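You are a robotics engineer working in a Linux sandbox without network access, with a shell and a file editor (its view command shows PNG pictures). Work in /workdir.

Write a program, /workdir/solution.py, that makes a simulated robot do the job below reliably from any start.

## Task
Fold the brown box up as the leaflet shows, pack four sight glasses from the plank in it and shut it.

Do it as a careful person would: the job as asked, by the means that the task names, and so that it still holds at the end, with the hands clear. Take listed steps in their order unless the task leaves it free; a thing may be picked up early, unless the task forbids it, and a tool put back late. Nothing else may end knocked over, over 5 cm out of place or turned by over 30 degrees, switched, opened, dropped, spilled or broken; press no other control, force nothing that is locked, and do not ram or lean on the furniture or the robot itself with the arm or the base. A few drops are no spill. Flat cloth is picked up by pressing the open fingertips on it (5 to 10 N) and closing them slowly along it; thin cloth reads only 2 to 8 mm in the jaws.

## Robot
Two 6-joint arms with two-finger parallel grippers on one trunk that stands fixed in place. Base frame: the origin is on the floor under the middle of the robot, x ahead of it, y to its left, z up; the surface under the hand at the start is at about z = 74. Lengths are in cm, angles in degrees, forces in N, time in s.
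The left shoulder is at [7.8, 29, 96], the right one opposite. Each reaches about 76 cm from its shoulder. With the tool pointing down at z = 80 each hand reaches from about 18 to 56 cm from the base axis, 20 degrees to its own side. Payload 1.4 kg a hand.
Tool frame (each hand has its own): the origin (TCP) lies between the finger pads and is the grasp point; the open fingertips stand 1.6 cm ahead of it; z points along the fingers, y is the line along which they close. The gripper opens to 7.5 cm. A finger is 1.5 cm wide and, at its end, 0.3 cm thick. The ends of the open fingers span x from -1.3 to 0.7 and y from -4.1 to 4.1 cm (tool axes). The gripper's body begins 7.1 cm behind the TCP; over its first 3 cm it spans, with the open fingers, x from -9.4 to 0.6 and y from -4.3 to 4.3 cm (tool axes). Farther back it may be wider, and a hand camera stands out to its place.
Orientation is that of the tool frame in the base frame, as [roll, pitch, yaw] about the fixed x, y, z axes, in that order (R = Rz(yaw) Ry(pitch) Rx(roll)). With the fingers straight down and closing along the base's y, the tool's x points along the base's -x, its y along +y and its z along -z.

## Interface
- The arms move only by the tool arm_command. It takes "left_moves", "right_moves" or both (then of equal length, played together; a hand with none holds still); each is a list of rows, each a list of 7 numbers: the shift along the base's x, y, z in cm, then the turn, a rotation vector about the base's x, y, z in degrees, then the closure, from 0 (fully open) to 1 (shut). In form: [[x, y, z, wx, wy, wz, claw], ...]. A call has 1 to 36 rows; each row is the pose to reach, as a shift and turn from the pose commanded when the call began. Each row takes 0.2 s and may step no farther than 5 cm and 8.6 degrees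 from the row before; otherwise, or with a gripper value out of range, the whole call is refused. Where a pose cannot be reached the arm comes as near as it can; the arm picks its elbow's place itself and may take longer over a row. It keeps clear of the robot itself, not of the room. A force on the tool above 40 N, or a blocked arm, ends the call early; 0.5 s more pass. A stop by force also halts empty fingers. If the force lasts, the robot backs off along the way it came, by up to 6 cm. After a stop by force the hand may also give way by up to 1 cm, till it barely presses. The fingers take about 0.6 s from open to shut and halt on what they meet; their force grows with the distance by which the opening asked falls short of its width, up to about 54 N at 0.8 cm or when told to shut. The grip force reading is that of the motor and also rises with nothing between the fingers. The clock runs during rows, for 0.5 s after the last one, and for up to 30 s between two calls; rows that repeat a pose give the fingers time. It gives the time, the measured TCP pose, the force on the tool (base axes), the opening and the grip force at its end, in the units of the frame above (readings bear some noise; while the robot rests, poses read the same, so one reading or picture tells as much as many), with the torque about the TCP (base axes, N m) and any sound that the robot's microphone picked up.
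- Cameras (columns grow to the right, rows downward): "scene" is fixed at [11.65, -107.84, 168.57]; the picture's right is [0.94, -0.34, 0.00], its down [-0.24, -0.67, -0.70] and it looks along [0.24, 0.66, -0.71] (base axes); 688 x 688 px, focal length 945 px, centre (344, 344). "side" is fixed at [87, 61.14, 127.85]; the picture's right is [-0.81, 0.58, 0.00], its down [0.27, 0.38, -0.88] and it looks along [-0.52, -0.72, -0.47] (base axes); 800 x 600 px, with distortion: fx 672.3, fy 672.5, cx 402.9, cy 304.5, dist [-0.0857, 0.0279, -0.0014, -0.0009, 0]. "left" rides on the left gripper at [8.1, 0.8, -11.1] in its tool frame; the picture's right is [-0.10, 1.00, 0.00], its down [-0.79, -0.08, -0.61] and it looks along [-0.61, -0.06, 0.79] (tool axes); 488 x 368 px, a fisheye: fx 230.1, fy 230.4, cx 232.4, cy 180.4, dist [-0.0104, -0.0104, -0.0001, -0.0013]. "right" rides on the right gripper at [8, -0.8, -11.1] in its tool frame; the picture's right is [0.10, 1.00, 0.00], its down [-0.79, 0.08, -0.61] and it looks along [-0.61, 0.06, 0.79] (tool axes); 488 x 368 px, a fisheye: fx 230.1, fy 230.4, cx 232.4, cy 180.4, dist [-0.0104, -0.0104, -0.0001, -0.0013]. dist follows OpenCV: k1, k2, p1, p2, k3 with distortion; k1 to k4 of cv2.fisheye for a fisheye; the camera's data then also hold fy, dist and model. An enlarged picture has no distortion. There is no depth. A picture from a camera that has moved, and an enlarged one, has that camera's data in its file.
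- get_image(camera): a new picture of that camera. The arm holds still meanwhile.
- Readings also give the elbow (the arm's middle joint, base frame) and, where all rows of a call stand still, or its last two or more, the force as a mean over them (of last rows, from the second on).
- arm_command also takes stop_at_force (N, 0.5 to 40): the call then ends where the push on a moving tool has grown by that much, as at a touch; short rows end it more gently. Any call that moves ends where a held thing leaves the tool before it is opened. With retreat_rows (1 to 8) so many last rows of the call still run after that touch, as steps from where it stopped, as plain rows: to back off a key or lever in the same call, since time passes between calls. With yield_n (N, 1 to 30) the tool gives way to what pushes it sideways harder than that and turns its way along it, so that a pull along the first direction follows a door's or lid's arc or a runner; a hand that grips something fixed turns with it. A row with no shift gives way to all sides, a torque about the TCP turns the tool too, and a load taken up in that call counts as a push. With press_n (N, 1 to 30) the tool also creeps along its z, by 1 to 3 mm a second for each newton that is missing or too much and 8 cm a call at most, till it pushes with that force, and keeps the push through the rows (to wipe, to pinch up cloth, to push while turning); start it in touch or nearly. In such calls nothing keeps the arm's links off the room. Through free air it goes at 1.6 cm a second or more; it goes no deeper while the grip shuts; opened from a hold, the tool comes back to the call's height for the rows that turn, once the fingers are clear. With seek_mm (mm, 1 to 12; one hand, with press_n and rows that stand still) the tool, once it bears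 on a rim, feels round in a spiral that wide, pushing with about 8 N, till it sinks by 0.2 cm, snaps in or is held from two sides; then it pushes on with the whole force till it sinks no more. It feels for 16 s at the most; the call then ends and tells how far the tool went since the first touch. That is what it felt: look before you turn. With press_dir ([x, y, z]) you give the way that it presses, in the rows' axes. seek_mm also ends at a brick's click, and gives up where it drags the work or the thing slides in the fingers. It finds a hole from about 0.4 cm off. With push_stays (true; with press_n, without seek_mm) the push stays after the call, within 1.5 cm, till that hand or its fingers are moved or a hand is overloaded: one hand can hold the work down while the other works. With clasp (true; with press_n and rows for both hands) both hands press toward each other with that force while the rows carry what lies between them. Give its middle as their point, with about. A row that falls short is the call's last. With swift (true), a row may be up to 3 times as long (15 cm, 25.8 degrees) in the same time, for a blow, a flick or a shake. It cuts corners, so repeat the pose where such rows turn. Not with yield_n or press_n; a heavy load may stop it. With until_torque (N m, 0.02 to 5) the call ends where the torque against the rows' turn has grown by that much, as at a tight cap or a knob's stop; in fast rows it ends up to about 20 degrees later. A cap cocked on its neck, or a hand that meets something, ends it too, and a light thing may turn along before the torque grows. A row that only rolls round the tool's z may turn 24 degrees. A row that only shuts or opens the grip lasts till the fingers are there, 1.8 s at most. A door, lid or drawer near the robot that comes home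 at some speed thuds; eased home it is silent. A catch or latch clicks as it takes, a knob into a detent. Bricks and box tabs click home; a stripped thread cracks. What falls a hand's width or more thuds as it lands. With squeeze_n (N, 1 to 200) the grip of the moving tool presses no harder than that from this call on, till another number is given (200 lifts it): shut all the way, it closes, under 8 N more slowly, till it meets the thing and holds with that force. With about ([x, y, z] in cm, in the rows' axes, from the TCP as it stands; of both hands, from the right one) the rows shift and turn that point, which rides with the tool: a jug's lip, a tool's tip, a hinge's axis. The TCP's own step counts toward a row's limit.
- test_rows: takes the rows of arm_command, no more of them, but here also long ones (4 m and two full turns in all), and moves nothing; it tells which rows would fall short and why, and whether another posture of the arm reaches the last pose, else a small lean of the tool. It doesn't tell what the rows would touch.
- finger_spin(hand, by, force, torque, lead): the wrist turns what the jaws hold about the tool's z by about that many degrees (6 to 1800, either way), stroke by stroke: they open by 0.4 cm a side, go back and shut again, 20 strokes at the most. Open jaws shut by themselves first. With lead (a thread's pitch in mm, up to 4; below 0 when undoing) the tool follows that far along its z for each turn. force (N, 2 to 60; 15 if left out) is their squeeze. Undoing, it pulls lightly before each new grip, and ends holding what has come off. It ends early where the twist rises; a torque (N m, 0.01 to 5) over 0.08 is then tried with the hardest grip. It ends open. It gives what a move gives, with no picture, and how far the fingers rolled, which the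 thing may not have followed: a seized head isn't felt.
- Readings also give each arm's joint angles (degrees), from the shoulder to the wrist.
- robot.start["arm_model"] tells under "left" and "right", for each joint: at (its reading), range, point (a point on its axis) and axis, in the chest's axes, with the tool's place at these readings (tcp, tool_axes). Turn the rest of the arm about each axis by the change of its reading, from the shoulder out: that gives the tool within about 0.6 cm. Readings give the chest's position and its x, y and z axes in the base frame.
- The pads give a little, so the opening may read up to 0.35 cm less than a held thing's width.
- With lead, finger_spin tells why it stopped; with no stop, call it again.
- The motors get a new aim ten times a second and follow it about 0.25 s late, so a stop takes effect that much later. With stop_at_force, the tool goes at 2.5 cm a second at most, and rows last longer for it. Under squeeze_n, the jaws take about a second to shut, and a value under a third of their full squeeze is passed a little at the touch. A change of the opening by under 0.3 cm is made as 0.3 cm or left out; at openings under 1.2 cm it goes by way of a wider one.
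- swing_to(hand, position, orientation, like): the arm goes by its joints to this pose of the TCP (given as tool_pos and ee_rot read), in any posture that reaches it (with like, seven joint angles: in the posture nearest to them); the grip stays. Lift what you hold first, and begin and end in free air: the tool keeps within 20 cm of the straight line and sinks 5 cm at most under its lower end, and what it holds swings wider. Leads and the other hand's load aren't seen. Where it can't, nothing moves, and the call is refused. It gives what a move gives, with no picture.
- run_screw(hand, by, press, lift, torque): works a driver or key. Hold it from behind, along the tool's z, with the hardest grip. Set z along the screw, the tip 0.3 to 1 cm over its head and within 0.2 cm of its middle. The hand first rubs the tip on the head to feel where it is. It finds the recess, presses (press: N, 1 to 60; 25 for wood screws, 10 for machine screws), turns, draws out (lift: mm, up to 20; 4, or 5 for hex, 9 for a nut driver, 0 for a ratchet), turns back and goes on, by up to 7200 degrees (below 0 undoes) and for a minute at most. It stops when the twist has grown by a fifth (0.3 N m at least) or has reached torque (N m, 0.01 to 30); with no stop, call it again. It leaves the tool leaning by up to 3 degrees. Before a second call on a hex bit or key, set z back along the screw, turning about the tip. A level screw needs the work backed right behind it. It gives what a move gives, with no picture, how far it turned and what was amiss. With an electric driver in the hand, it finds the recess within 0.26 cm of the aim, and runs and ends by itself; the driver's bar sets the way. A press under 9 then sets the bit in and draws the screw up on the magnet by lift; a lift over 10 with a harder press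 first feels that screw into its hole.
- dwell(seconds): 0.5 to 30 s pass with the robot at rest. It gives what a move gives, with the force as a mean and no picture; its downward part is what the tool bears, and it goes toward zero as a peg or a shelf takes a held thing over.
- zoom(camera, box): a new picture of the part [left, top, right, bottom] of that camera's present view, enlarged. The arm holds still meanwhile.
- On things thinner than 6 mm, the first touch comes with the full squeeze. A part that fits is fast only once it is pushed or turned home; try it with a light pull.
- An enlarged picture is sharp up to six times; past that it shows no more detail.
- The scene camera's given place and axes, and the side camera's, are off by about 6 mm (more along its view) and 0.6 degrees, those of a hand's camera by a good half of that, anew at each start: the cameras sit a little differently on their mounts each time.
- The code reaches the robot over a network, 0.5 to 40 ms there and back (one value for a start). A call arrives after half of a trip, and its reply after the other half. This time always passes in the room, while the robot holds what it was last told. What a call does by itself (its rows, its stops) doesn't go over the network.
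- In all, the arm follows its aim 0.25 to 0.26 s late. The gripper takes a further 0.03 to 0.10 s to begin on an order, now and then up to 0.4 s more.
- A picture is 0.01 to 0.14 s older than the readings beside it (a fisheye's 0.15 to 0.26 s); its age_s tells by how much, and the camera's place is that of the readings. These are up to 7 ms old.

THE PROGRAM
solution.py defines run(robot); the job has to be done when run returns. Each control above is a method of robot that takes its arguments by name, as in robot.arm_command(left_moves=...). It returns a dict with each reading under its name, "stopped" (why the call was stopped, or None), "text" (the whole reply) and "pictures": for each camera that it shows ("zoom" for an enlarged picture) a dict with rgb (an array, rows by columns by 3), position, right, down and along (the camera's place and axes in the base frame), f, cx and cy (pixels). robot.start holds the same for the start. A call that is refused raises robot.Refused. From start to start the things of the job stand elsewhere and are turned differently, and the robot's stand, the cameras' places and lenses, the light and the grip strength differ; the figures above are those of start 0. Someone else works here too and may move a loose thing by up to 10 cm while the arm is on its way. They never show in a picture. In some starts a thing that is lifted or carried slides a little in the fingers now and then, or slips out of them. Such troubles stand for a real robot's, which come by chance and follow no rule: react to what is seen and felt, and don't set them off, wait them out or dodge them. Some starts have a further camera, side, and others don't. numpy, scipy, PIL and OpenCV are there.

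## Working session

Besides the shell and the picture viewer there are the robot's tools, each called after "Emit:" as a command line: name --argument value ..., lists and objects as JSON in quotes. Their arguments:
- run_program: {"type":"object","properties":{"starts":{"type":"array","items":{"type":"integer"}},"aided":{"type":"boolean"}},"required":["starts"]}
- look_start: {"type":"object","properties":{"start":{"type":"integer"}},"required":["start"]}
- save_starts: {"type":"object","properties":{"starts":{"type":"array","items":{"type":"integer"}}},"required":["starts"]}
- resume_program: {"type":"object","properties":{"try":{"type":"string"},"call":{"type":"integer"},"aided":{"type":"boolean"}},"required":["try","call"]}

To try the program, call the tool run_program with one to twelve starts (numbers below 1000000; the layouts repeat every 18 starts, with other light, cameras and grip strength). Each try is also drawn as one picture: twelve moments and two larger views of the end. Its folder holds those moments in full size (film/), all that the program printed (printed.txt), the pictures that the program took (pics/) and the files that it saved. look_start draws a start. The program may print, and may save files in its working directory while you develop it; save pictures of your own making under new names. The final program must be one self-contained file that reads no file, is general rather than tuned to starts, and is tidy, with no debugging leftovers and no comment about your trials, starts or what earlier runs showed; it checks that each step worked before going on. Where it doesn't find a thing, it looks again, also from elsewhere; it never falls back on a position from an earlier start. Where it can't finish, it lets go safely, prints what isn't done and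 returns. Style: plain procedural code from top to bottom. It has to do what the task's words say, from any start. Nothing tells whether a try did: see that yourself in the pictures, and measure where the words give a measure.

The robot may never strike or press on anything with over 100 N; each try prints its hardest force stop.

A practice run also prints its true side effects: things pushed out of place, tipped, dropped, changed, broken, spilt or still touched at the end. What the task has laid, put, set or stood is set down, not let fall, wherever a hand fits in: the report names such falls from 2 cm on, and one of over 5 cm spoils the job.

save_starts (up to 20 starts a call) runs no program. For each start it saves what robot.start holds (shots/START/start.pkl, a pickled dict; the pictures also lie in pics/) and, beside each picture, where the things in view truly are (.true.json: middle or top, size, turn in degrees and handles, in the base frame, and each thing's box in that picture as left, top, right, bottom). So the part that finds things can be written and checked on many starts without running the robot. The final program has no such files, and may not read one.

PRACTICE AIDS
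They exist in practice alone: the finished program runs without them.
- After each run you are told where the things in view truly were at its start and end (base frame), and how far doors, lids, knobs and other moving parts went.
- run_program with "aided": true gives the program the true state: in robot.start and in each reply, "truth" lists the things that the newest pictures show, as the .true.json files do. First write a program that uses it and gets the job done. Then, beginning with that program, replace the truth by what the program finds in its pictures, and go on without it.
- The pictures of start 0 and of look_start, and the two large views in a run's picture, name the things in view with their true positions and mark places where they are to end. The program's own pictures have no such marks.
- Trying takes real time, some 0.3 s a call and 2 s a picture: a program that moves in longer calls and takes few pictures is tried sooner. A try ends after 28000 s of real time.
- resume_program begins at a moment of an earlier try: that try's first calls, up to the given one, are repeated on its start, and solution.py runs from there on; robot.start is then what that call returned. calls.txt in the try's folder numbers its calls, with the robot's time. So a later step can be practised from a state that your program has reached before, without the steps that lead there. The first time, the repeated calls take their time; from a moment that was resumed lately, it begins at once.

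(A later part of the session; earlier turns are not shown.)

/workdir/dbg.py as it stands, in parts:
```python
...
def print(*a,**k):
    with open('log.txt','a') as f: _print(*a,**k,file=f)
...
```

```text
truly, at the start (base frame, cm): brown box middle [37.8, -13.1, 74.1], turned 167.0 degrees; sight glass middle [49.0, 15.3, 75.8], turned 76.0 degrees; brown box inside top [37.8, -13.3, 74.3], turned 167.0 degrees; sight glass middle [41.0, 15.8, 75.8], turned 36.0 degrees; sight glass middle [33.0, 16.3, 75.8], turned -4.0 degrees; sight glass middle [57.0, 14.8, 75.8], turned 116.0 degrees; plank middle [45.0, 15.5, 74.4], turned -94.0 degrees; brown box right side middle [27.8, -10.7, 74.1], turned to 0.0 degrees (shut 90.0, open 0.0); brown box right front ear middle [30.4, 0.0, 74.1], turned to -0.0 degrees (shut 90.0, open 0.0); brown box front wall middle [40.3, -2.6, 74.1], turned to -0.0 degrees (shut 90.0, open 0.0); brown box wall top middle [40.9, -0.2, 74.1], turned to -0.0 degrees (shut 90.0, open 0.0); brown box inner wall middle [41.5, 2.2, 74.1], turned to 0.0 degrees (shut 90.0, open 0.0); brown box right back ear middle [25.3, -21.2, 74.1], turned to 0.0 degrees (shut 90.0, open 0.0); brown box back wall middle [35.3, -23.7, 74.1], turned to -0.0 degrees (shut 90.0, open 0.0); brown box left side middle [47.9, -15.5, 74.1], turned to 0.0 degrees (shut 90.0, open 0.0); brown box left front ear middle [50.4, -4.8, 74.1], turned to -0.0 degrees (shut 90.0, open 0.0)
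truly, at the end (base frame, cm): brown box middle [38.2, -11.9, 74.1], turned 171.0 degrees; sight glass middle [41.3, -16.0, 75.3], turned -31.0 degrees; brown box inside top [38.2, -12.1, 74.3], turned 171.0 degrees; sight glass middle [34.9, -15.2, 75.3], turned 39.0 degrees; sight glass middle [41.9, -9.9, 75.3], turned 7.0 degrees; sight glass middle [36.1, -8.9, 75.3], turned 80.0 degrees; brown box back wall middle [36.8, -20.6, 76.3], turned to 87.5 degrees (shut 90.0, open 0.0); brown box right back ear middle [31.2, -19.2, 76.3], turned to 89.3 degrees (shut 90.0, open 0.0); plank middle [45.0, 15.5, 74.4], turned -94.0 degrees; brown box left back ear middle [42.5, -21.1, 76.3], turned to 89.3 degrees (shut 90.0, open 0.0); brown box lid middle [38.1, -12.6, 78.1], turned to 94.8 degrees (shut 90.0, open 0.0); brown box wall top middle [39.6, -3.7, 78.5], turned to 88.5 degrees (shut 90.0, open 0.0); brown box right front ear middle [34.2, -2.8, 76.3], turned to 89.5 degrees (shut 90.0, open 0.0); brown box right lid wing middle [30.7, -11.1, 76.5], turned to 94.8 degrees (shut 90.0, open 0.0); brown box front wall middle [39.6, -3.4, 76.3], turned to 89.3 degrees (shut 90.0, open 0.0); brown box right side middle [30.2, -10.6, 76.3], turned to 89.5 degrees (shut 90.0, open 0.0)
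truly, parts that move: brown box right side turns from 90 (shut) to 0 (open) degrees: 0 at the start, 0 to 133.9 on the way, 89.5 at the end; brown box right front ear turns from 90 (shut) to 0 (open) degrees: -0 at the start, -0.9 to 166.8 on the way, 89.5 at the end; brown box front wall turns from 90 (shut) to 0 (open) degrees: -0 at the start, -0.1 to 91.3 on the way, 89.3 at the end; brown box wall top turns from 90 (shut) to 0 (open) degrees: -0 at the start, -0 to 94 on the way, 88.5 at the end; brown box inner wall turns from 90 (shut) to 0 (open) degrees: 0 at the start, 0 to 111 on the way, 90.5 at the end; brown box right back ear turns from 90 (shut) to 0 (open) degrees: 0 at the start, -0.2 to 167.2 on the way, 89.3 at the end; brown box back wall turns from 90 (shut) to 0 (open) degrees: -0 at the start, -4.3 to 90.6 on the way, 87.5 at the end; brown box left side turns from 90 (shut) to 0 (open) degrees: 0 at the start, 0 to 144.4 on the way, 89.6 at the end
The box is folded, packed and shut.

start 136: the program ran to its end; ended at 1353 s after 962 calls; force stops 1, the hardest at 40 N; side effects: none; picture: runs/112_start136/film.png
truly, at the start (base frame, cm): brown box middle [43.9, -19.7, 74.1], turned -171.0 degrees; sight glass middle [30.7, 4.9, 75.8], turned 1.0 degrees; brown box inside top [43.9, -19.9, 74.3], turned -171.0 degrees; sight glass middle [46.7, 5.2, 75.8], turned 81.0 degrees; sight glass middle [38.7, 5.1, 75.8], turned 41.0 degrees; sight glass middle [54.7, 5.3, 75.8], turned 121.0 degrees; brown box right front ear middle [32.0, -10.5, 74.1], turned to -0.0 degrees (shut 90.0, open 0.0); brown box right side middle [33.7, -21.4, 74.1], turned to 0.0 degrees (shut 90.0, open 0.0); plank middle [42.7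, 5.1, 74.4], turned -89.0 degrees; brown box front wall middle [42.2, -9.0, 74.1], turned to -0.0 degrees (shut 90.0, open 0.0); brown box wall top middle [41.8, -6.6, 74.1], turned to -0.0 degrees (shut 90.0, open 0.0); brown box inner wall middle [41.4, -4.2, 74.1], turned to 0.0 degrees (shut 90.0, open 0.0); brown box right back ear middle [35.4, -32.0, 74.1], turned to 0.0 degrees (shut 90.0, open 0.0); brown box back wall middle [45.6, -30.4, 74.1], turned to -0.0 degrees (shut 90.0, open 0.0); brown box left front ear middle [52.4, -7.2, 74.1], turned to -0.0 degrees (shut 90.0, open 0.0); brown box left side middle [54.1, -18.1, 74.1], turned to 0.0 degrees (shut 90.0, open 0.0)
truly, at the end (base frame, cm): brown box middle [38.0, -11.3, 74.1], turned 169.0 degrees; sight glass middle [40.8, -14.9, 75.3], turned 2.0 degrees; brown box inside top [37.9, -11.5, 74.3], turned 169.0 degrees; sight glass middle [34.8, -14.4, 75.3], turned 36.0 degrees; sight glass middle [42.1, -9.2, 75.3], turned 22.0 degrees; sight glass middle [36.3, -7.9, 75.3], turned 93.0 degrees; brown box back wall middle [36.3, -19.9, 76.3], turned to 87.3 degrees (shut 90.0, open 0.0); brown box right back ear middle [30.8, -18.5, 76.3], turned to 89.3 degrees (shut 90.0, open 0.0); brown box left back ear middle [42.0, -20.6, 76.3], turned to 89.3 degrees (shut 90.0, open 0.0); plank middle [42.7, 5.2, 74.4], turned -89.0 degrees; brown box lid middle [37.8, -12.0, 78.1], turned to 95.0 degrees (shut 90.0, open 0.0); brown box wall top middle [39.6, -3.1, 78.5], turned to 86.0 degrees (shut 90.0, open 0.0); brown box right front ear middle [34.2, -2.1, 76.3], turned to 89.5 degrees (shut 90.0, open 0.0); brown box front wall middle [39.6, -2.8, 76.3], turned to 89.3 degrees (shut 90.0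, open 0.0); brown box right lid wing middle [30.5, -10.4, 76.5], turned to 96.8 degrees (shut 90.0, open 0.0); brown box inner wall middle [39.5, -3.5, 76.4], turned to 93.0 degrees (shut 90.0, open 0.0)
truly, parts that move: brown box right front ear turns from 90 (shut) to 0 (open) degrees: -0 at the start, -21.8 to 165.2 on the way, 89.5 at the end; brown box right side turns from 90 (shut) to 0 (open) degrees: 0 at the start, 0 to 143.8 on the way, 89.6 at the end; brown box front wall turns from 90 (shut) to 0 (open) degrees: -0 at the start, -0 to 90.7 on the way, 89.3 at the end; brown box wall top turns from 90 (shut) to 0 (open) degrees: -0 at the start, -0.1 to 98.2 on the way, 86 at the end; brown box inner wall turns from 90 (shut) to 0 (open) degrees: 0 at the start, -0.1 to 108.8 on the way, 93 at the end; brown box right back ear turns from 90 (shut) to 0 (open) degrees: 0 at the start, -21.8 to 164.2 on the way, 89.3 at the end; brown box back wall turns from 90 (shut) to 0 (open) degrees: -0 at the start, -2 to 90.6 on the way, 87.3 at the end; brown box left front ear turns from 90 (shut) to 0 (open) degrees: -0 at the start, -1.2 to 172 on the way, 89.5 at the end
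Trouble: an arm could not get where it was sent
Trouble: the box is not to be seen as it should be
The box is folded, packed and shut.

start 138: the program ran to its end; ended at 1335 s after 930 calls; force stops 0; side effects: none; picture: runs/112_start138/film.png
truly, at the start (base frame, cm): brown box middle [43.7, -22.2, 74.1], turned 162.0 degrees; sight glass middle [41.4, 3.6, 75.8], turned 41.0 degrees; brown box inside top [43.6, -22.3, 74.3], turned 162.0 degrees; sight glass middle [49.4, 3.8, 75.8], turned 81.0 degrees; sight glass middle [33.4, 3.4, 75.8], turned 1.0 degrees; sight glass middle [57.4, 4.0, 75.8], turned 121.0 degrees; brown box right side middle [33.9, -18.9, 74.1], turned to 0.0 degrees (shut 90.0, open 0.0); brown box right back ear middle [30.5, -29.1, 74.1], turned to 0.0 degrees (shut 90.0, open 0.0); brown box back wall middle [40.2, -32.4, 74.1], turned to -0.0 degrees (shut 90.0, open 0.0); brown box right front ear middle [37.4, -8.4, 74.1], turned to -0.0 degrees (shut 90.0, open 0.0); brown box front wall middle [47.1, -11.9, 74.1], turned to -0.0 degrees (shut 90.0, open 0.0); brown box wall top middle [47.9, -9.5, 74.1], turned to 0.0 degrees (shut 90.0, open 0.0); brown box right lid wing middle [28.0, -39.5, 74.1], turned to 0.0 degrees (shut 90.0, open 0.0); brown box left side middle [53.5, -25.4, 74.1], turned to 0.0 degrees (shut 90.0, open 0.0); brown box inner wall middle [48.6, -7.2, 74.1], turned to 0.0 degrees (shut 90.0, open 0.0); brown box lid middle [37.0, -42.2, 74.1], turned to 0.0 degrees (shut 90.0, open 0.0)
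truly, at the end (base frame, cm): brown box middle [37.4, -11.5, 74.1], turned 175.0 degrees; brown box inside top [37.4, -11.7, 74.3], turned 175.0 degrees; sight glass middle [34.8, -15.0, 75.3], turned 29.0 degrees; sight glass middle [41.6, -9.3, 75.3], turned 24.0 degrees; sight glass middle [34.9, -8.5, 75.3], turned 65.0 degrees; brown box back wall middle [36.7, -20.2, 76.3], turned to 87.8 degrees (shut 90.0, open 0.0); brown box right back ear middle [31.0, -19.4, 76.3], turned to 89.4 degrees (shut 90.0, open 0.0); brown box left back ear middle [42.4, -20.3, 76.3], turned to 89.4 degrees (shut 90.0, open 0.0); brown box wall top middle [38.1, -3.2, 78.5], turned to 85.6 degrees (shut 90.0, open 0.0); brown box lid middle [37.3, -12.2, 78.1], turned to 94.5 degrees (shut 90.0, open 0.0); brown box right front ear middle [32.6, -2.7, 76.3], turned to 89.5 degrees (shut 90.0, open 0.0); plank middle [45.4, 3.7, 74.4], turned -89.0 degrees; brown box front wall middle [38.1, -2.8, 76.3], turned to 89.3 degrees (shut 90.0, open 0.0); brown box inner wall middle [38.0, -3.6, 76.4], turned to 93.4 degrees (shut 90.0, open 0.0); brown box right lid wing middle [29.8, -11.3, 76.5], turned to 95.6 degrees (shut 90.0, open 0.0); brown box lid flap middle [38.0, -4.0, 76.1], turned to 85.2 degrees (shut 90.0, open 0.0)
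truly, parts that move: brown box right side turns from 90 (shut) to 0 (open) degrees: 0 at the start, 0 to 137.4 on the way, 89.5 at the end; brown box right back ear turns from 90 (shut) to 0 (open) degrees: 0 at the start, -2.2 to 165.3 on the way, 89.4 at the end; brown box back wall turns from 90 (shut) to 0 (open) degrees: -0 at the start, -1.8 to 90.6 on the way, 87.8 at the end; brown box right front ear turns from 90 (shut) to 0 (open) degrees: -0 at the start, -2.7 to 166.8 on the way, 89.5 at the end; brown box front wall turns from 90 (shut) to 0 (open) degrees: -0 at the start, -0 to 91.2 on the way, 89.3 at the end; brown box wall top turns from 90 (shut) to 0 (open) degrees: 0 at the start, -0.1 to 93.8 on the way, 85.6 at the end; brown box right lid wing turns from 90 (shut) to 0 (open) degrees: 0 at the start, 0 to 172 on the way, 95.6 at the end; brown box left side turns from 90 (shut) to 0 (open) degrees: 0 at the start, 0 to 140.4 on the way, 89.5 at the end
The box is folded, packed and shut.

start 139: the program ran to its end; ended at 1272 s after 906 calls; force stops 0; side effects: none; picture: runs/112_start139/film.png
truly, at the start (base frame, cm): brown box middle [46.6, -21.6, 74.1], turned 161.0 degrees; sight glass middle [60.7, 2.9, 75.8], turned 115.0 degrees; brown box inside top [46.5, -21.8, 74.3], turned 161.0 degrees; sight glass middle [36.8, 5.1, 75.8], turned -5.0 degrees; sight glass middle [44.7, 4.4, 75.8], turned 35.0 degrees; sight glass middle [52.7, 3.6, 75.8], turned 75.0 degrees; brown box right back ear middle [33.4, -28.5, 74.1], turned to 0.0 degrees (shut 90.0, open 0.0); brown box right side middle [36.8, -18.3, 74.1], turned to 0.0 degrees (shut 90.0, open 0.0); brown box back wall middle [43.1, -31.9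, 74.1], turned to -0.0 degrees (shut 90.0, open 0.0); brown box right lid wing middle [30.8, -38.9, 74.1], turned to 0.0 degrees (shut 90.0, open 0.0); brown box right front ear middle [40.3, -7.9, 74.1], turned to -0.0 degrees (shut 90.0, open 0.0); brown box lid middle [39.8, -41.6, 74.1], turned to 0.0 degrees (shut 90.0, open 0.0); brown box front wall middle [50.0, -11.4, 74.1], turned to -0.0 degrees (shut 90.0, open 0.0); brown box wall top middle [50.8, -9.0, 74.1], turned to 0.0 degrees (shut 90.0, open 0.0); brown box left back ear middle [52.9, -35.1, 74.1], turned to 0.0 degrees (shut 90.0, open 0.0); brown box left side middle [56.3, -24.9, 74.1], turned to 0.0 degrees (shut 90.0, open 0.0)
truly, at the end (base frame, cm): brown box middle [40.8, -11.4, 74.1], turned 170.0 degrees; sight glass middle [44.1, -15.3, 75.3], turned -19.0 degrees; brown box inside top [40.8, -11.6, 74.3], turned 170.0 degrees; sight glass middle [37.9, -14.2, 75.3], turned 21.0 degrees; sight glass middle [45.3, -9.4, 75.3], turned 17.0 degrees; sight glass middle [38.5, -8.0, 75.3], turned 40.0 degrees; brown box right back ear middle [33.7, -18.6, 76.3], turned to 89.3 degrees (shut 90.0, open 0.0); brown box back wall middle [39.2, -20.0, 76.3], turned to 87.3 degrees (shut 90.0, open 0.0); brown box left back ear middle [44.9, -20.7, 76.3], turned to 89.3 degrees (shut 90.0, open 0.0); brown box wall top middle [42.3, -3.2, 78.5], turned to 89.7 degrees (shut 90.0, open 0.0); brown box right front ear middle [37.0, -2.2, 76.3], turned to 89.5 degrees (shut 90.0, open 0.0); brown box lid middle [40.7, -12.1, 78.1], turned to 95.0 degrees (shut 90.0, open 0.0); plank middle [48.7, 4.0, 74.4], turned -95.0 degrees; brown box front wall middle [42.4, -2.9, 76.3], turned to 89.3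 degrees (shut 90.0, open 0.0); brown box right lid wing middle [33.3, -10.5, 76.5], turned to 95.0 degrees (shut 90.0, open 0.0); brown box inner wall middle [42.3, -3.6, 76.3], turned to 89.4 degrees (shut 90.0, open 0.0)
truly, parts that move: brown box right back ear turns from 90 (shut) to 0 (open) degrees: 0 at the start, -13.1 to 167.4 on the way, 89.3 at the end; brown box right side turns from 90 (shut) to 0 (open) degrees: 0 at the start, 0 to 139.8 on the way, 89.6 at the end; brown box back wall turns from 90 (shut) to 0 (open) degrees: -0 at the start, -5.8 to 90.6 on the way, 87.3 at the end; brown box right lid wing turns from 90 (shut) to 0 (open) degrees: 0 at the start, 0 to 172 on the way, 95 at the end; brown box right front ear turns from 90 (shut) to 0 (open) degrees: -0 at the start, -11.4 to 165.3 on the way, 89.5 at the end; brown box lid turns from 90 (shut) to 0 (open) degrees: 0 at the start, -1.8 to 95.1 on the way, 95 at the end; brown box front wall turns from 90 (shut) to 0 (open) degrees: -0 at the start, -0 to 90.7 on the way, 89.3 at the end; brown box wall top turns from 90 (shut) to 0 (open) degrees: 0 at the start, -0.1 to 97.1 on the way, 89.7 at the end
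The box is folded, packed and shut.

start 141: the program ran to its end; ended at 1310 s after 953 calls; force stops 1, the hardest at 40 N; side effects: none; picture: runs/112_start141/film.png
truly, at the start (base frame, cm): brown box middle [43.7, -16.9, 74.1], turned -174.0 degrees; sight glass middle [48.5, 8.7, 75.8], turned 80.0 degrees; brown box inside top [43.7, -17.1, 74.3], turned -174.0 degrees; sight glass middle [32.5, 8.7, 75.8], turned 0.0 degrees; sight glass middle [56.5, 8.7, 75.8], turned 120.0 degrees; sight glass middle [40.5, 8.7, 75.8], turned 40.0 degrees; brown box right front ear middle [32.3, -7.0, 74.1], turned to -0.0 degrees (shut 90.0, open 0.0); brown box right side middle [33.4, -18.0, 74.1], turned to 0.0 degrees (shut 90.0, open 0.0); plank middle [44.5, 8.7, 74.4], turned -90.0 degrees; brown box front wall middle [42.6, -6.2, 74.1], turned to -0.0 degrees (shut 90.0, open 0.0); brown box wall top middle [42.3, -3.7, 74.1], turned to -0.0 degrees (shut 90.0, open 0.0); brown box inner wall middle [42.1, -1.3, 74.1], turned to 0.0 degrees (shut 90.0, open 0.0); brown box right back ear middle [34.5, -28.7, 74.1], turned to 0.0 degrees (shut 90.0, open 0.0); brown box back wall middle [44.8, -27.7, 74.1], turned to -0.0 degrees (shut 90.0, open 0.0); brown box left front ear middle [52.8, -4.9, 74.1], turned to -0.0 degrees (shut 90.0, open 0.0); brown box left side middle [53.9, -15.9, 74.1], turned to 0.0 degrees (shut 90.0, open 0.0)
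truly, at the end (base frame, cm): brown box middle [38.2, -11.5, 74.1], turned 170.0 degrees; sight glass middle [41.5, -15.8, 75.3], turned -15.0 degrees; brown box inside top [38.1, -11.7, 74.3], turned 170.0 degrees; sight glass middle [34.7, -15.0, 75.3], turned 22.0 degrees; sight glass middle [42.0, -9.3, 75.3], turned 17.0 degrees; sight glass middle [35.8, -8.3, 75.3], turned 89.0 degrees; brown box back wall middle [36.7, -20.2, 76.3], turned to 87.5 degrees (shut 90.0, open 0.0); brown box right back ear middle [31.1, -18.8, 76.3], turned to 89.4 degrees (shut 90.0, open 0.0); brown box left back ear middle [42.4, -20.7, 76.3], turned to 89.4 degrees (shut 90.0, open 0.0); plank middle [44.5, 8.7, 74.4], turned -90.0 degrees; brown box lid middle [38.0, -12.2, 78.1], turned to 94.7 degrees (shut 90.0, open 0.0); brown box wall top middle [39.6, -3.3, 78.5], turned to 88.7 degrees (shut 90.0, open 0.0); brown box right front ear middle [34.2, -2.4, 76.3], turned to 89.5 degrees (shut 90.0, open 0.0); brown box right lid wing middle [30.6, -10.7, 76.5], turned to 93.6 degrees (shut 90.0, open 0.0); brown box front wall middle [39.6, -3.0, 76.3], turned to 89.3 degrees (shut 90.0, open 0.0); brown box inner wall middle [39.5, -3.7, 76.3], turned to 90.4 degrees (shut 90.0, open 0.0)
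truly, parts that move: brown box right front ear turns from 90 (shut) to 0 (open) degrees: -0 at the start, -0.4 to 165.9 on the way, 89.5 at the end; brown box right side turns from 90 (shut) to 0 (open) degrees: 0 at the start, 0 to 134.1 on the way, 89.5 at the end; brown box front wall turns from 90 (shut) to 0 (open) degrees: -0 at the start, -0.3 to 90.8 on the way, 89.3 at the end; brown box wall top turns from 90 (shut) to 0 (open) degrees: -0 at the start, -0.1 to 93.9 on the way, 88.7 at the end; brown box inner wall turns from 90 (shut) to 0 (open) degrees: 0 at the start, 0 to 110 on the way, 90.4 at the end; brown box right back ear turns from 90 (shut) to 0 (open) degrees: 0 at the start, -0.2 to 167.2 on the way, 89.4 at the end; brown box back wall turns from 90 (shut) to 0 (open) degrees: -0 at the start, -1.8 to 90.6 on the way, 87.5 at the end; brown box left front ear turns from 90 (shut) to 0 (open) degrees: -0 at the start, -9 to 162.4 on the way, 89.5 at the end
The box is folded, packed and shut.

start 142: the program ran to its end; ended at 1434 s after 1015 calls; force stops 1, the hardest at 45 N; side effects: none; picture: runs/112_start142/film.png
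truly, at the start (base frame, cm): brown box middle [45.3, -26.8, 74.1], turned -167.0 degrees; sight glass middle [38.8, -0.3, 75.8], turned 42.0 degrees; brown box inside top [45.3, -26.9, 74.3], turned -167.0 degrees; sight glass middle [30.8, -0.5, 75.8], turned 2.0 degrees; sight glass middle [46.7, 0.0, 75.8], turned 82.0 degrees; sight glass middle [54.7, 0.2, 75.8], turned 122.0 degrees; brown box right front ear middle [32.8, -18.4, 74.1], turned to -0.0 degrees (shut 90.0, open 0.0); brown box right side middle [35.3, -29.1, 74.1], turned to 0.0 degrees (shut 90.0, open 0.0); brown box front wall middle [42.8, -16.2, 74.1], turned to -0.0 degrees (shut 90.0, open 0.0); brown box wall top middle [42.3, -13.8, 74.1], turned to -0.0 degrees (shut 90.0, open 0.0); brown box inner wall middle [41.7, -11.4, 74.1], turned to 0.0 degrees (shut 90.0, open 0.0); brown box right back ear middle [37.8, -39.6, 74.1], turned to 0.0 degrees (shut 90.0, open 0.0); brown box left front ear middle [52.8, -13.7, 74.1], turned to -0.0 degrees (shut 90.0, open 0.0); brown box back wall middle [47.8, -37.3, 74.1], turned to -0.0 degrees (shut 90.0, open 0.0); brown box left side middle [55.4, -24.4, 74.1], turned to 0.0 degrees (shut 90.0, open 0.0); plank middle [42.7, -0.2, 74.4], turned -88.0 degrees
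truly, at the end (base frame, cm): brown box middle [38.0, -15.7, 74.1], turned -179.0 degrees; sight glass middle [41.9, -19.3, 75.3], turned 4.0 degrees; brown box inside top [38.0, -15.9, 74.3], turned -179.0 degrees; sight glass middle [35.4, -19.5, 75.3], turned 39.0 degrees; sight glass middle [41.9, -12.9, 75.3], turned 43.0 degrees; sight glass middle [35.3, -12.7, 75.3], turned 62.0 degrees; brown box right back ear middle [32.3, -24.1, 76.3], turned to 89.9 degrees (shut 90.0, open 0.0); brown box back wall middle [38.1, -24.5, 76.3], turned to 87.4 degrees (shut 90.0, open 0.0); plank middle [42.8, 0.9, 74.4], turned -92.0 degrees; brown box right lid wing middle [30.5, -16.3, 76.5], turned to 95.9 degrees (shut 90.0, open 0.0); brown box left back ear middle [43.8, -24.0, 76.3], turned to 89.3 degrees (shut 90.0, open 0.0); brown box lid middle [38.0, -16.4, 78.1], turned to 94.9 degrees (shut 90.0, open 0.0); brown box right side middle [29.8, -15.8, 76.3], turned to 89.6 degrees (shut 90.0, open 0.0); brown box wall top middle [37.9, -7.4, 78.5], turned to 89.6 degrees (shut 90.0, open 0.0); brown box front wall middle [37.9, -7.0, 76.3], turned to 89.3 degrees (shut 90.0, open 0.0); brown box right front ear middle [32.5, -7.4, 76.3], turned to 89.5 degrees (shut 90.0, open 0.0)
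truly, parts that move: brown box right front ear turns from 90 (shut) to 0 (open) degrees: -0 at the start, -17.5 to 169.9 on the way, 89.5 at the end; brown box right side turns from 90 (shut) to 0 (open) degrees: 0 at the start, 0 to 144.2 on the way, 89.6 at the end; brown box front wall turns from 90 (shut) to 0 (open) degrees: -0 at the start, -0 to 90.9 on the way, 89.3 at the end; brown box wall top turns from 90 (shut) to 0 (open) degrees: -0 at the start, -0.3 to 95.1 on the way, 89.6 at the end; brown box inner wall turns from 90 (shut) to 0 (open) degrees: 0 at the start, -0.1 to 111.2 on the way, 89.4 at the end; brown box right back ear turns from 90 (shut) to 0 (open) degrees: 0 at the start, -18.1 to 172 on the way, 89.9 at the end; brown box left front ear turns from 90 (shut) to 0 (open) degrees: -0 at the start, -9.9 to 171.5 on the way, 89.5 at the end; brown box back wall turns from 90 (shut) to 0 (open) degrees: -0 at the start, -0.8 to 90.6 on the way, 87.4 at the end
Trouble: an arm could not get where it was sent
The box is folded, packed and shut.
```

```bash
cd /workdir && ls runs/112_start129 runs/112_start129/film && python3 - <<'E'
from PIL import Image
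im=Image.open('runs/112_start129/film.png'); print(im.size)
E
ls runs/112_start129/pics | tail -12; cat runs/112_start129/printed.txt
```

```text
runs/112_start129:
calls.txt
film
film.png
pics
printed.txt
solution.py

runs/112_start129/film:
00_0s.png
01_44s.png
02_95s.png
03_153s.png
04_241s.png
05_380s.png
06_528s.png
07_696s.png
08_860s.png
09_974s.png
10_1158s.png
11_1425s.png
(1280, 1000)
974_left.json
974_left.png
979_left.json
979_left.png
989_left.json
989_left.png
990_right.json
990_right.png
997_left.json
997_left.png
998_right.json
998_right.png
Trouble: the box is not to be seen as it should be
The box is folded, packed and shut.
```

View /workdir/runs/112_start129/film.png

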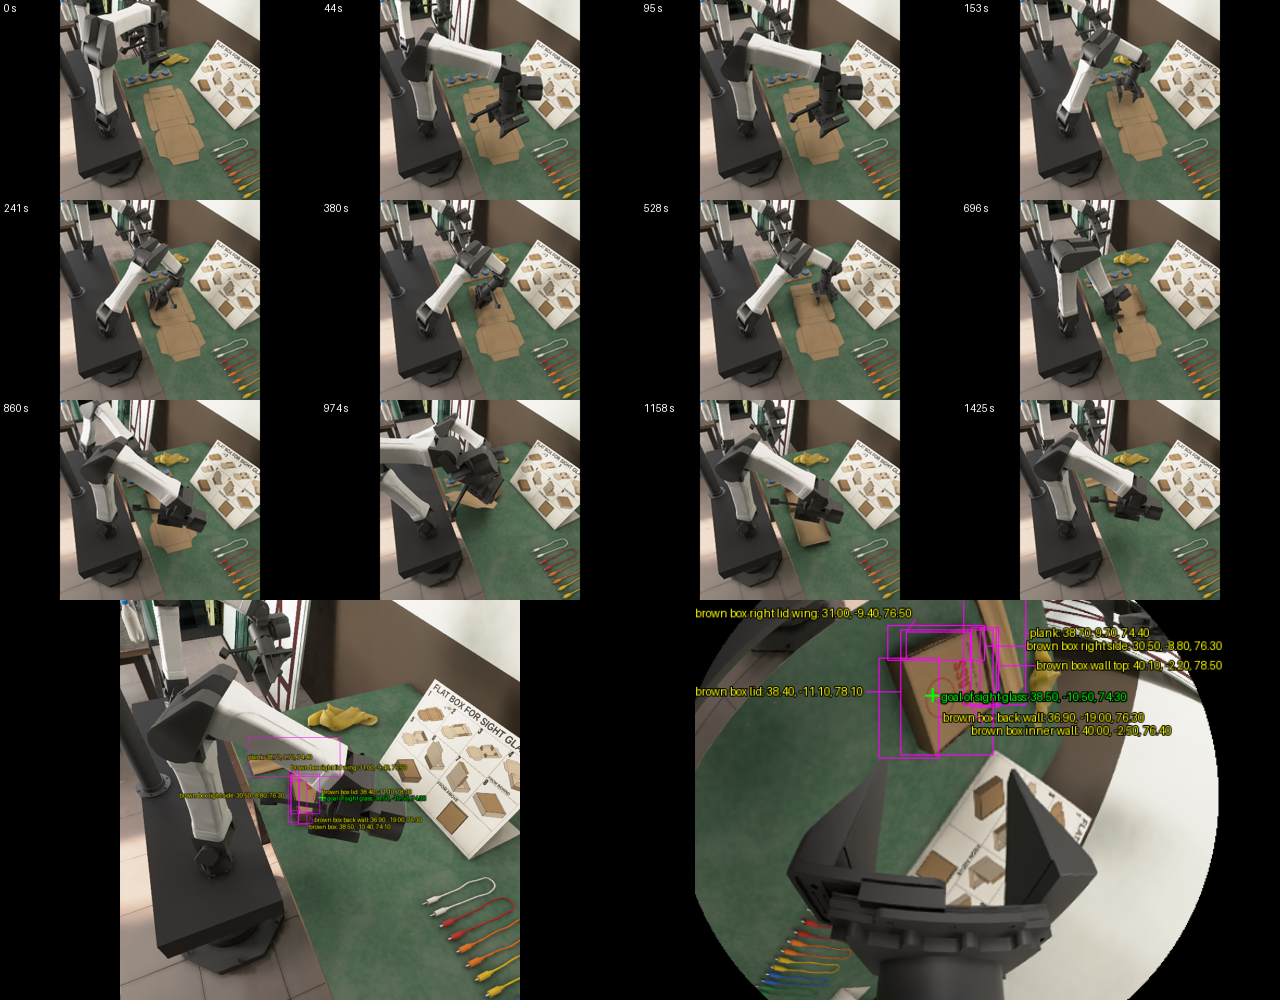

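View /workdir/runs/112_start138/film.png

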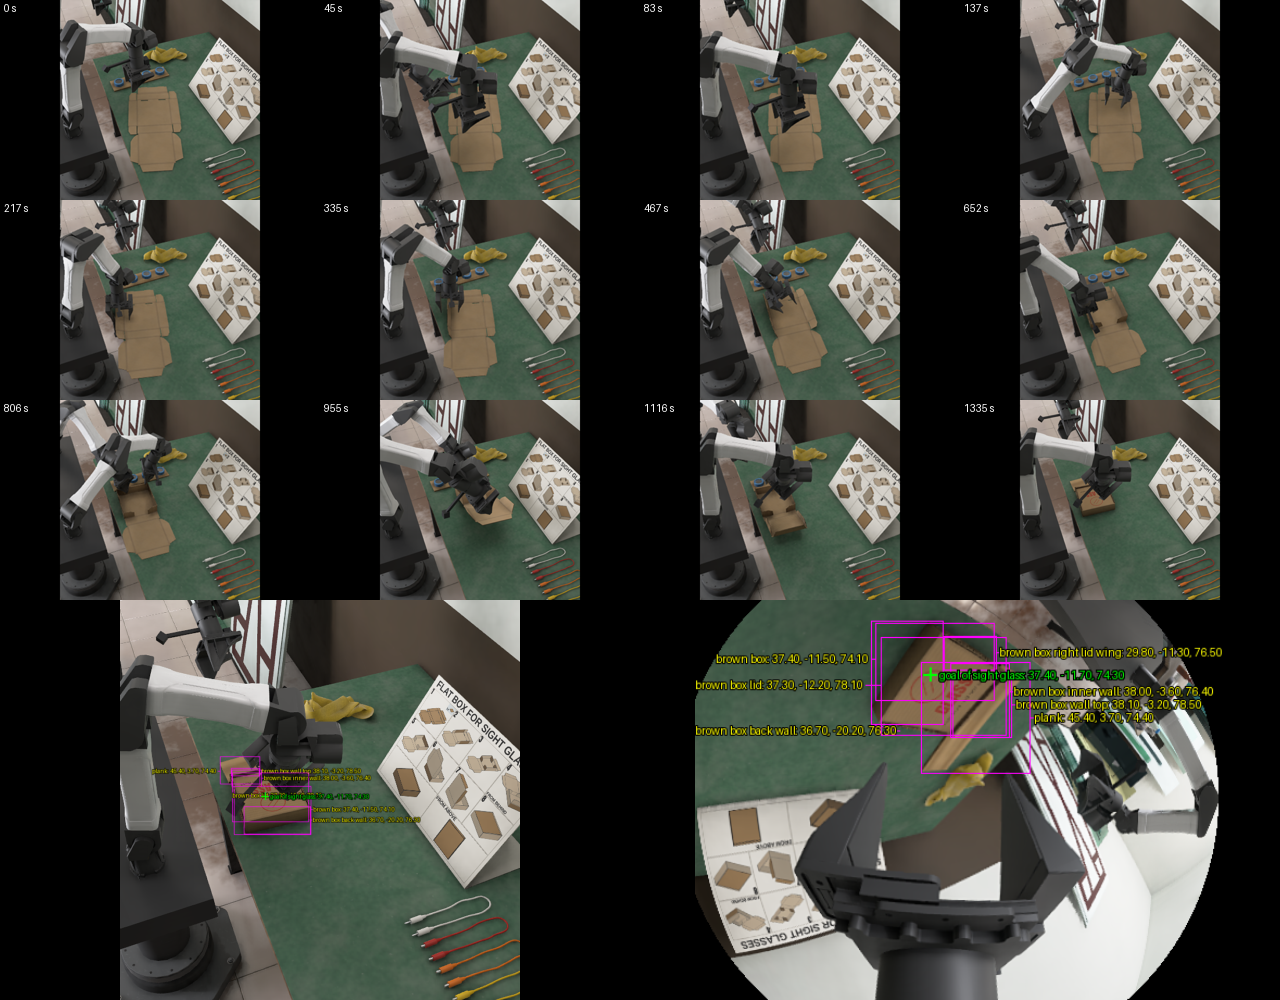

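```bash
cd /workdir && python3 - <<'E'
from PIL import Image, ImageDraw
import glob,os,re
def pics(n): return sorted(glob.glob(f'runs/112_start{n}/pics/*.png'),key=lambda f:int(os.path.basename(f).split('_')[0]))
for n,out in ((129,'a'),(138,'b')):
    fs=[f for f in pics(n) if 'left' in f or 'right' in f][-30:]
    W,H=300,226
    sheet=Image.new('RGB',(6*W,5*H))
    for i,f in enumerate(fs):
        im=Image.open(f).convert('RGB').resize((W,H)); ImageDraw.Draw(im).text((3,3),os.path.basename(f),fill='yellow'); sheet.paste(im,(i%6*W,i//6*H))
    sheet.save(f'view/{out}.png')
ns=[127,128,129,130,131,132,134,136,138,139,141,142]
sheet=Image.new('RGB',(4*420,3*320))
for i,n in enumerate(ns):
    f=[f for f in pics(n) if 'right' in f][-1]
    im=Image.open(f).convert('RGB').resize((420,320)); ImageDraw.Draw(im).text((3,3),f'{n} '+os.path.basename(f),fill='yellow'); sheet.paste(im,(i%4*420,i//4*320))
sheet.save('view/c.png')
E
```

```text
(no output)
```

View /workdir/view/a.png

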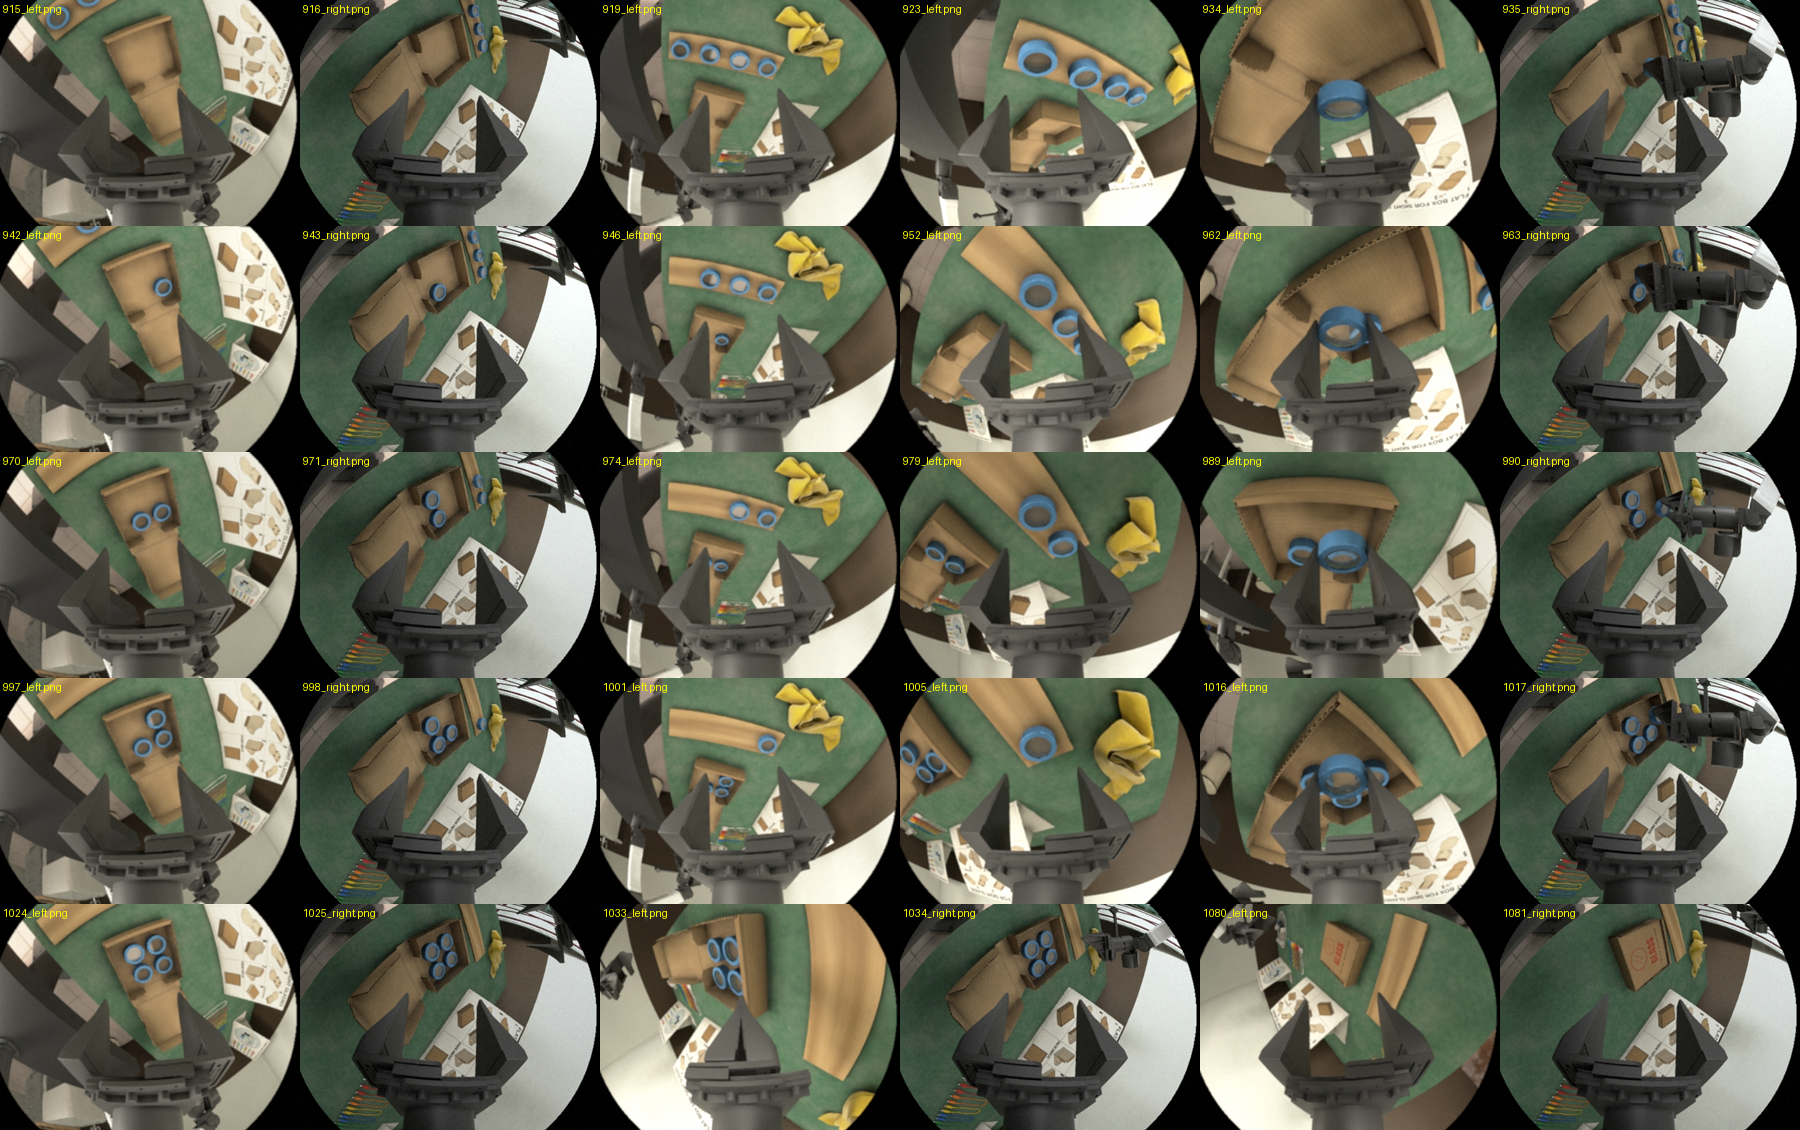

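View /workdir/view/b.png

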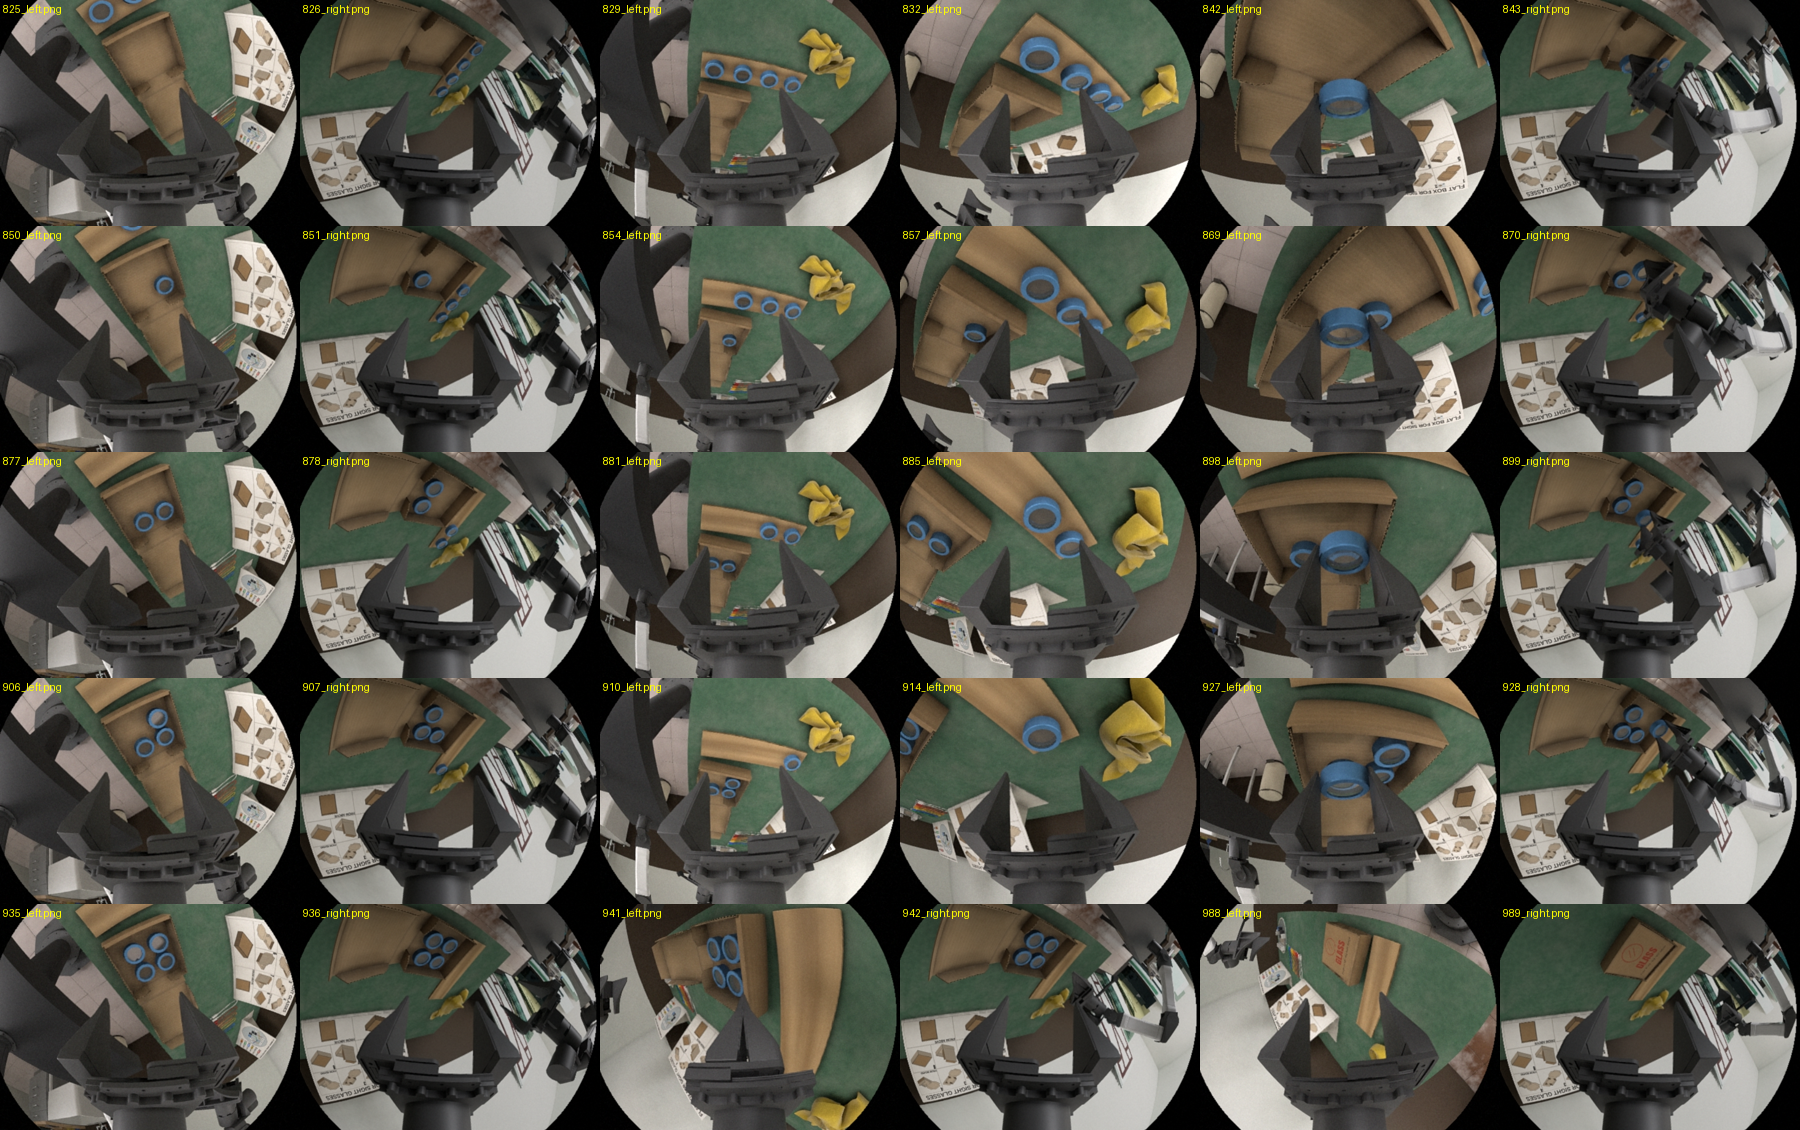

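View /workdir/view/c.png

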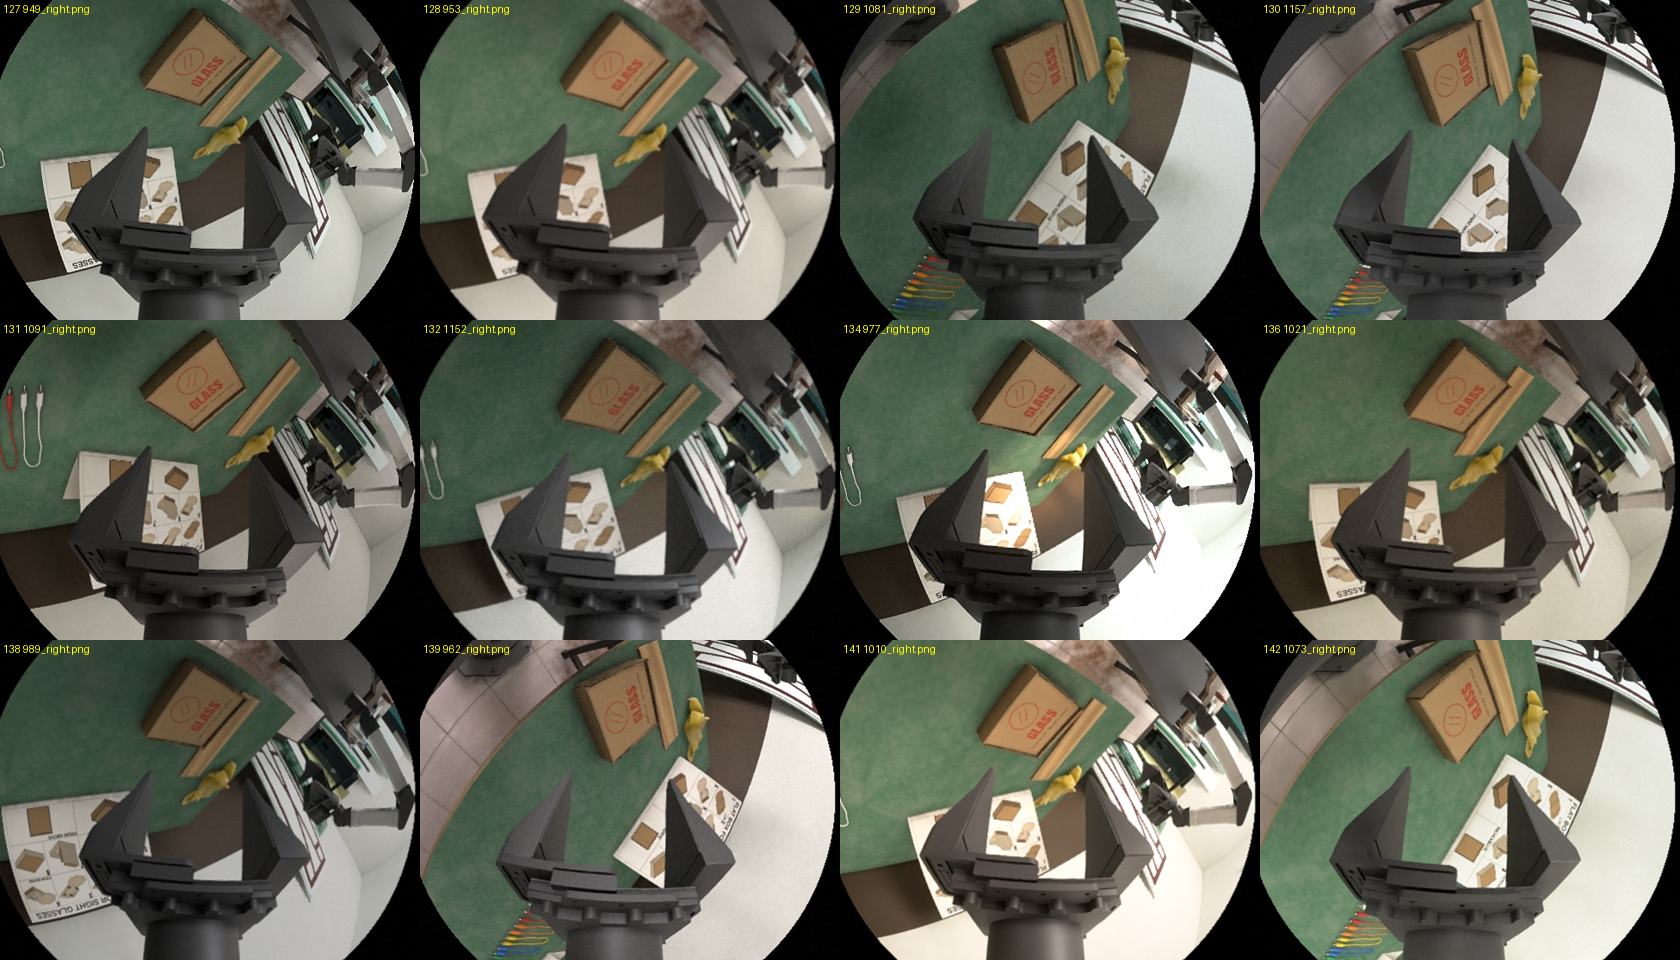

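```bash
cd /workdir && cmp solution.py runs/112_start142/solution.py && cmp solution.py old/final_v18.py && echo same; grep -nE "open\(|pickle|truth|# dev|peek\(|show\(|imwrite|\.save\(|\bD\." solution.py; grep -n "^import\|^from" solution.py; grep -n "print(" solution.py; wc -l solution.py; python3 -m pyflakes solution.py 2>/dev/null | head
```

```text
same
7:import re
8:from contextlib import suppress
9:from itertools import product
10:from types import SimpleNamespace
12:import cv2
13:import numpy as np
14:from scipy.optimize import least_squares
15:from scipy.spatial import cKDTree
16:from scipy.spatial.distance import cdist
17:from scipy.spatial.transform import Rotation
1841:            print('Trouble:', trouble)
1850:            print('Not done:', '; '.join(task for task, _, _ in STEPS[i:]))
1852:    print('The box is folded, packed and shut.')
1852 solution.py
```

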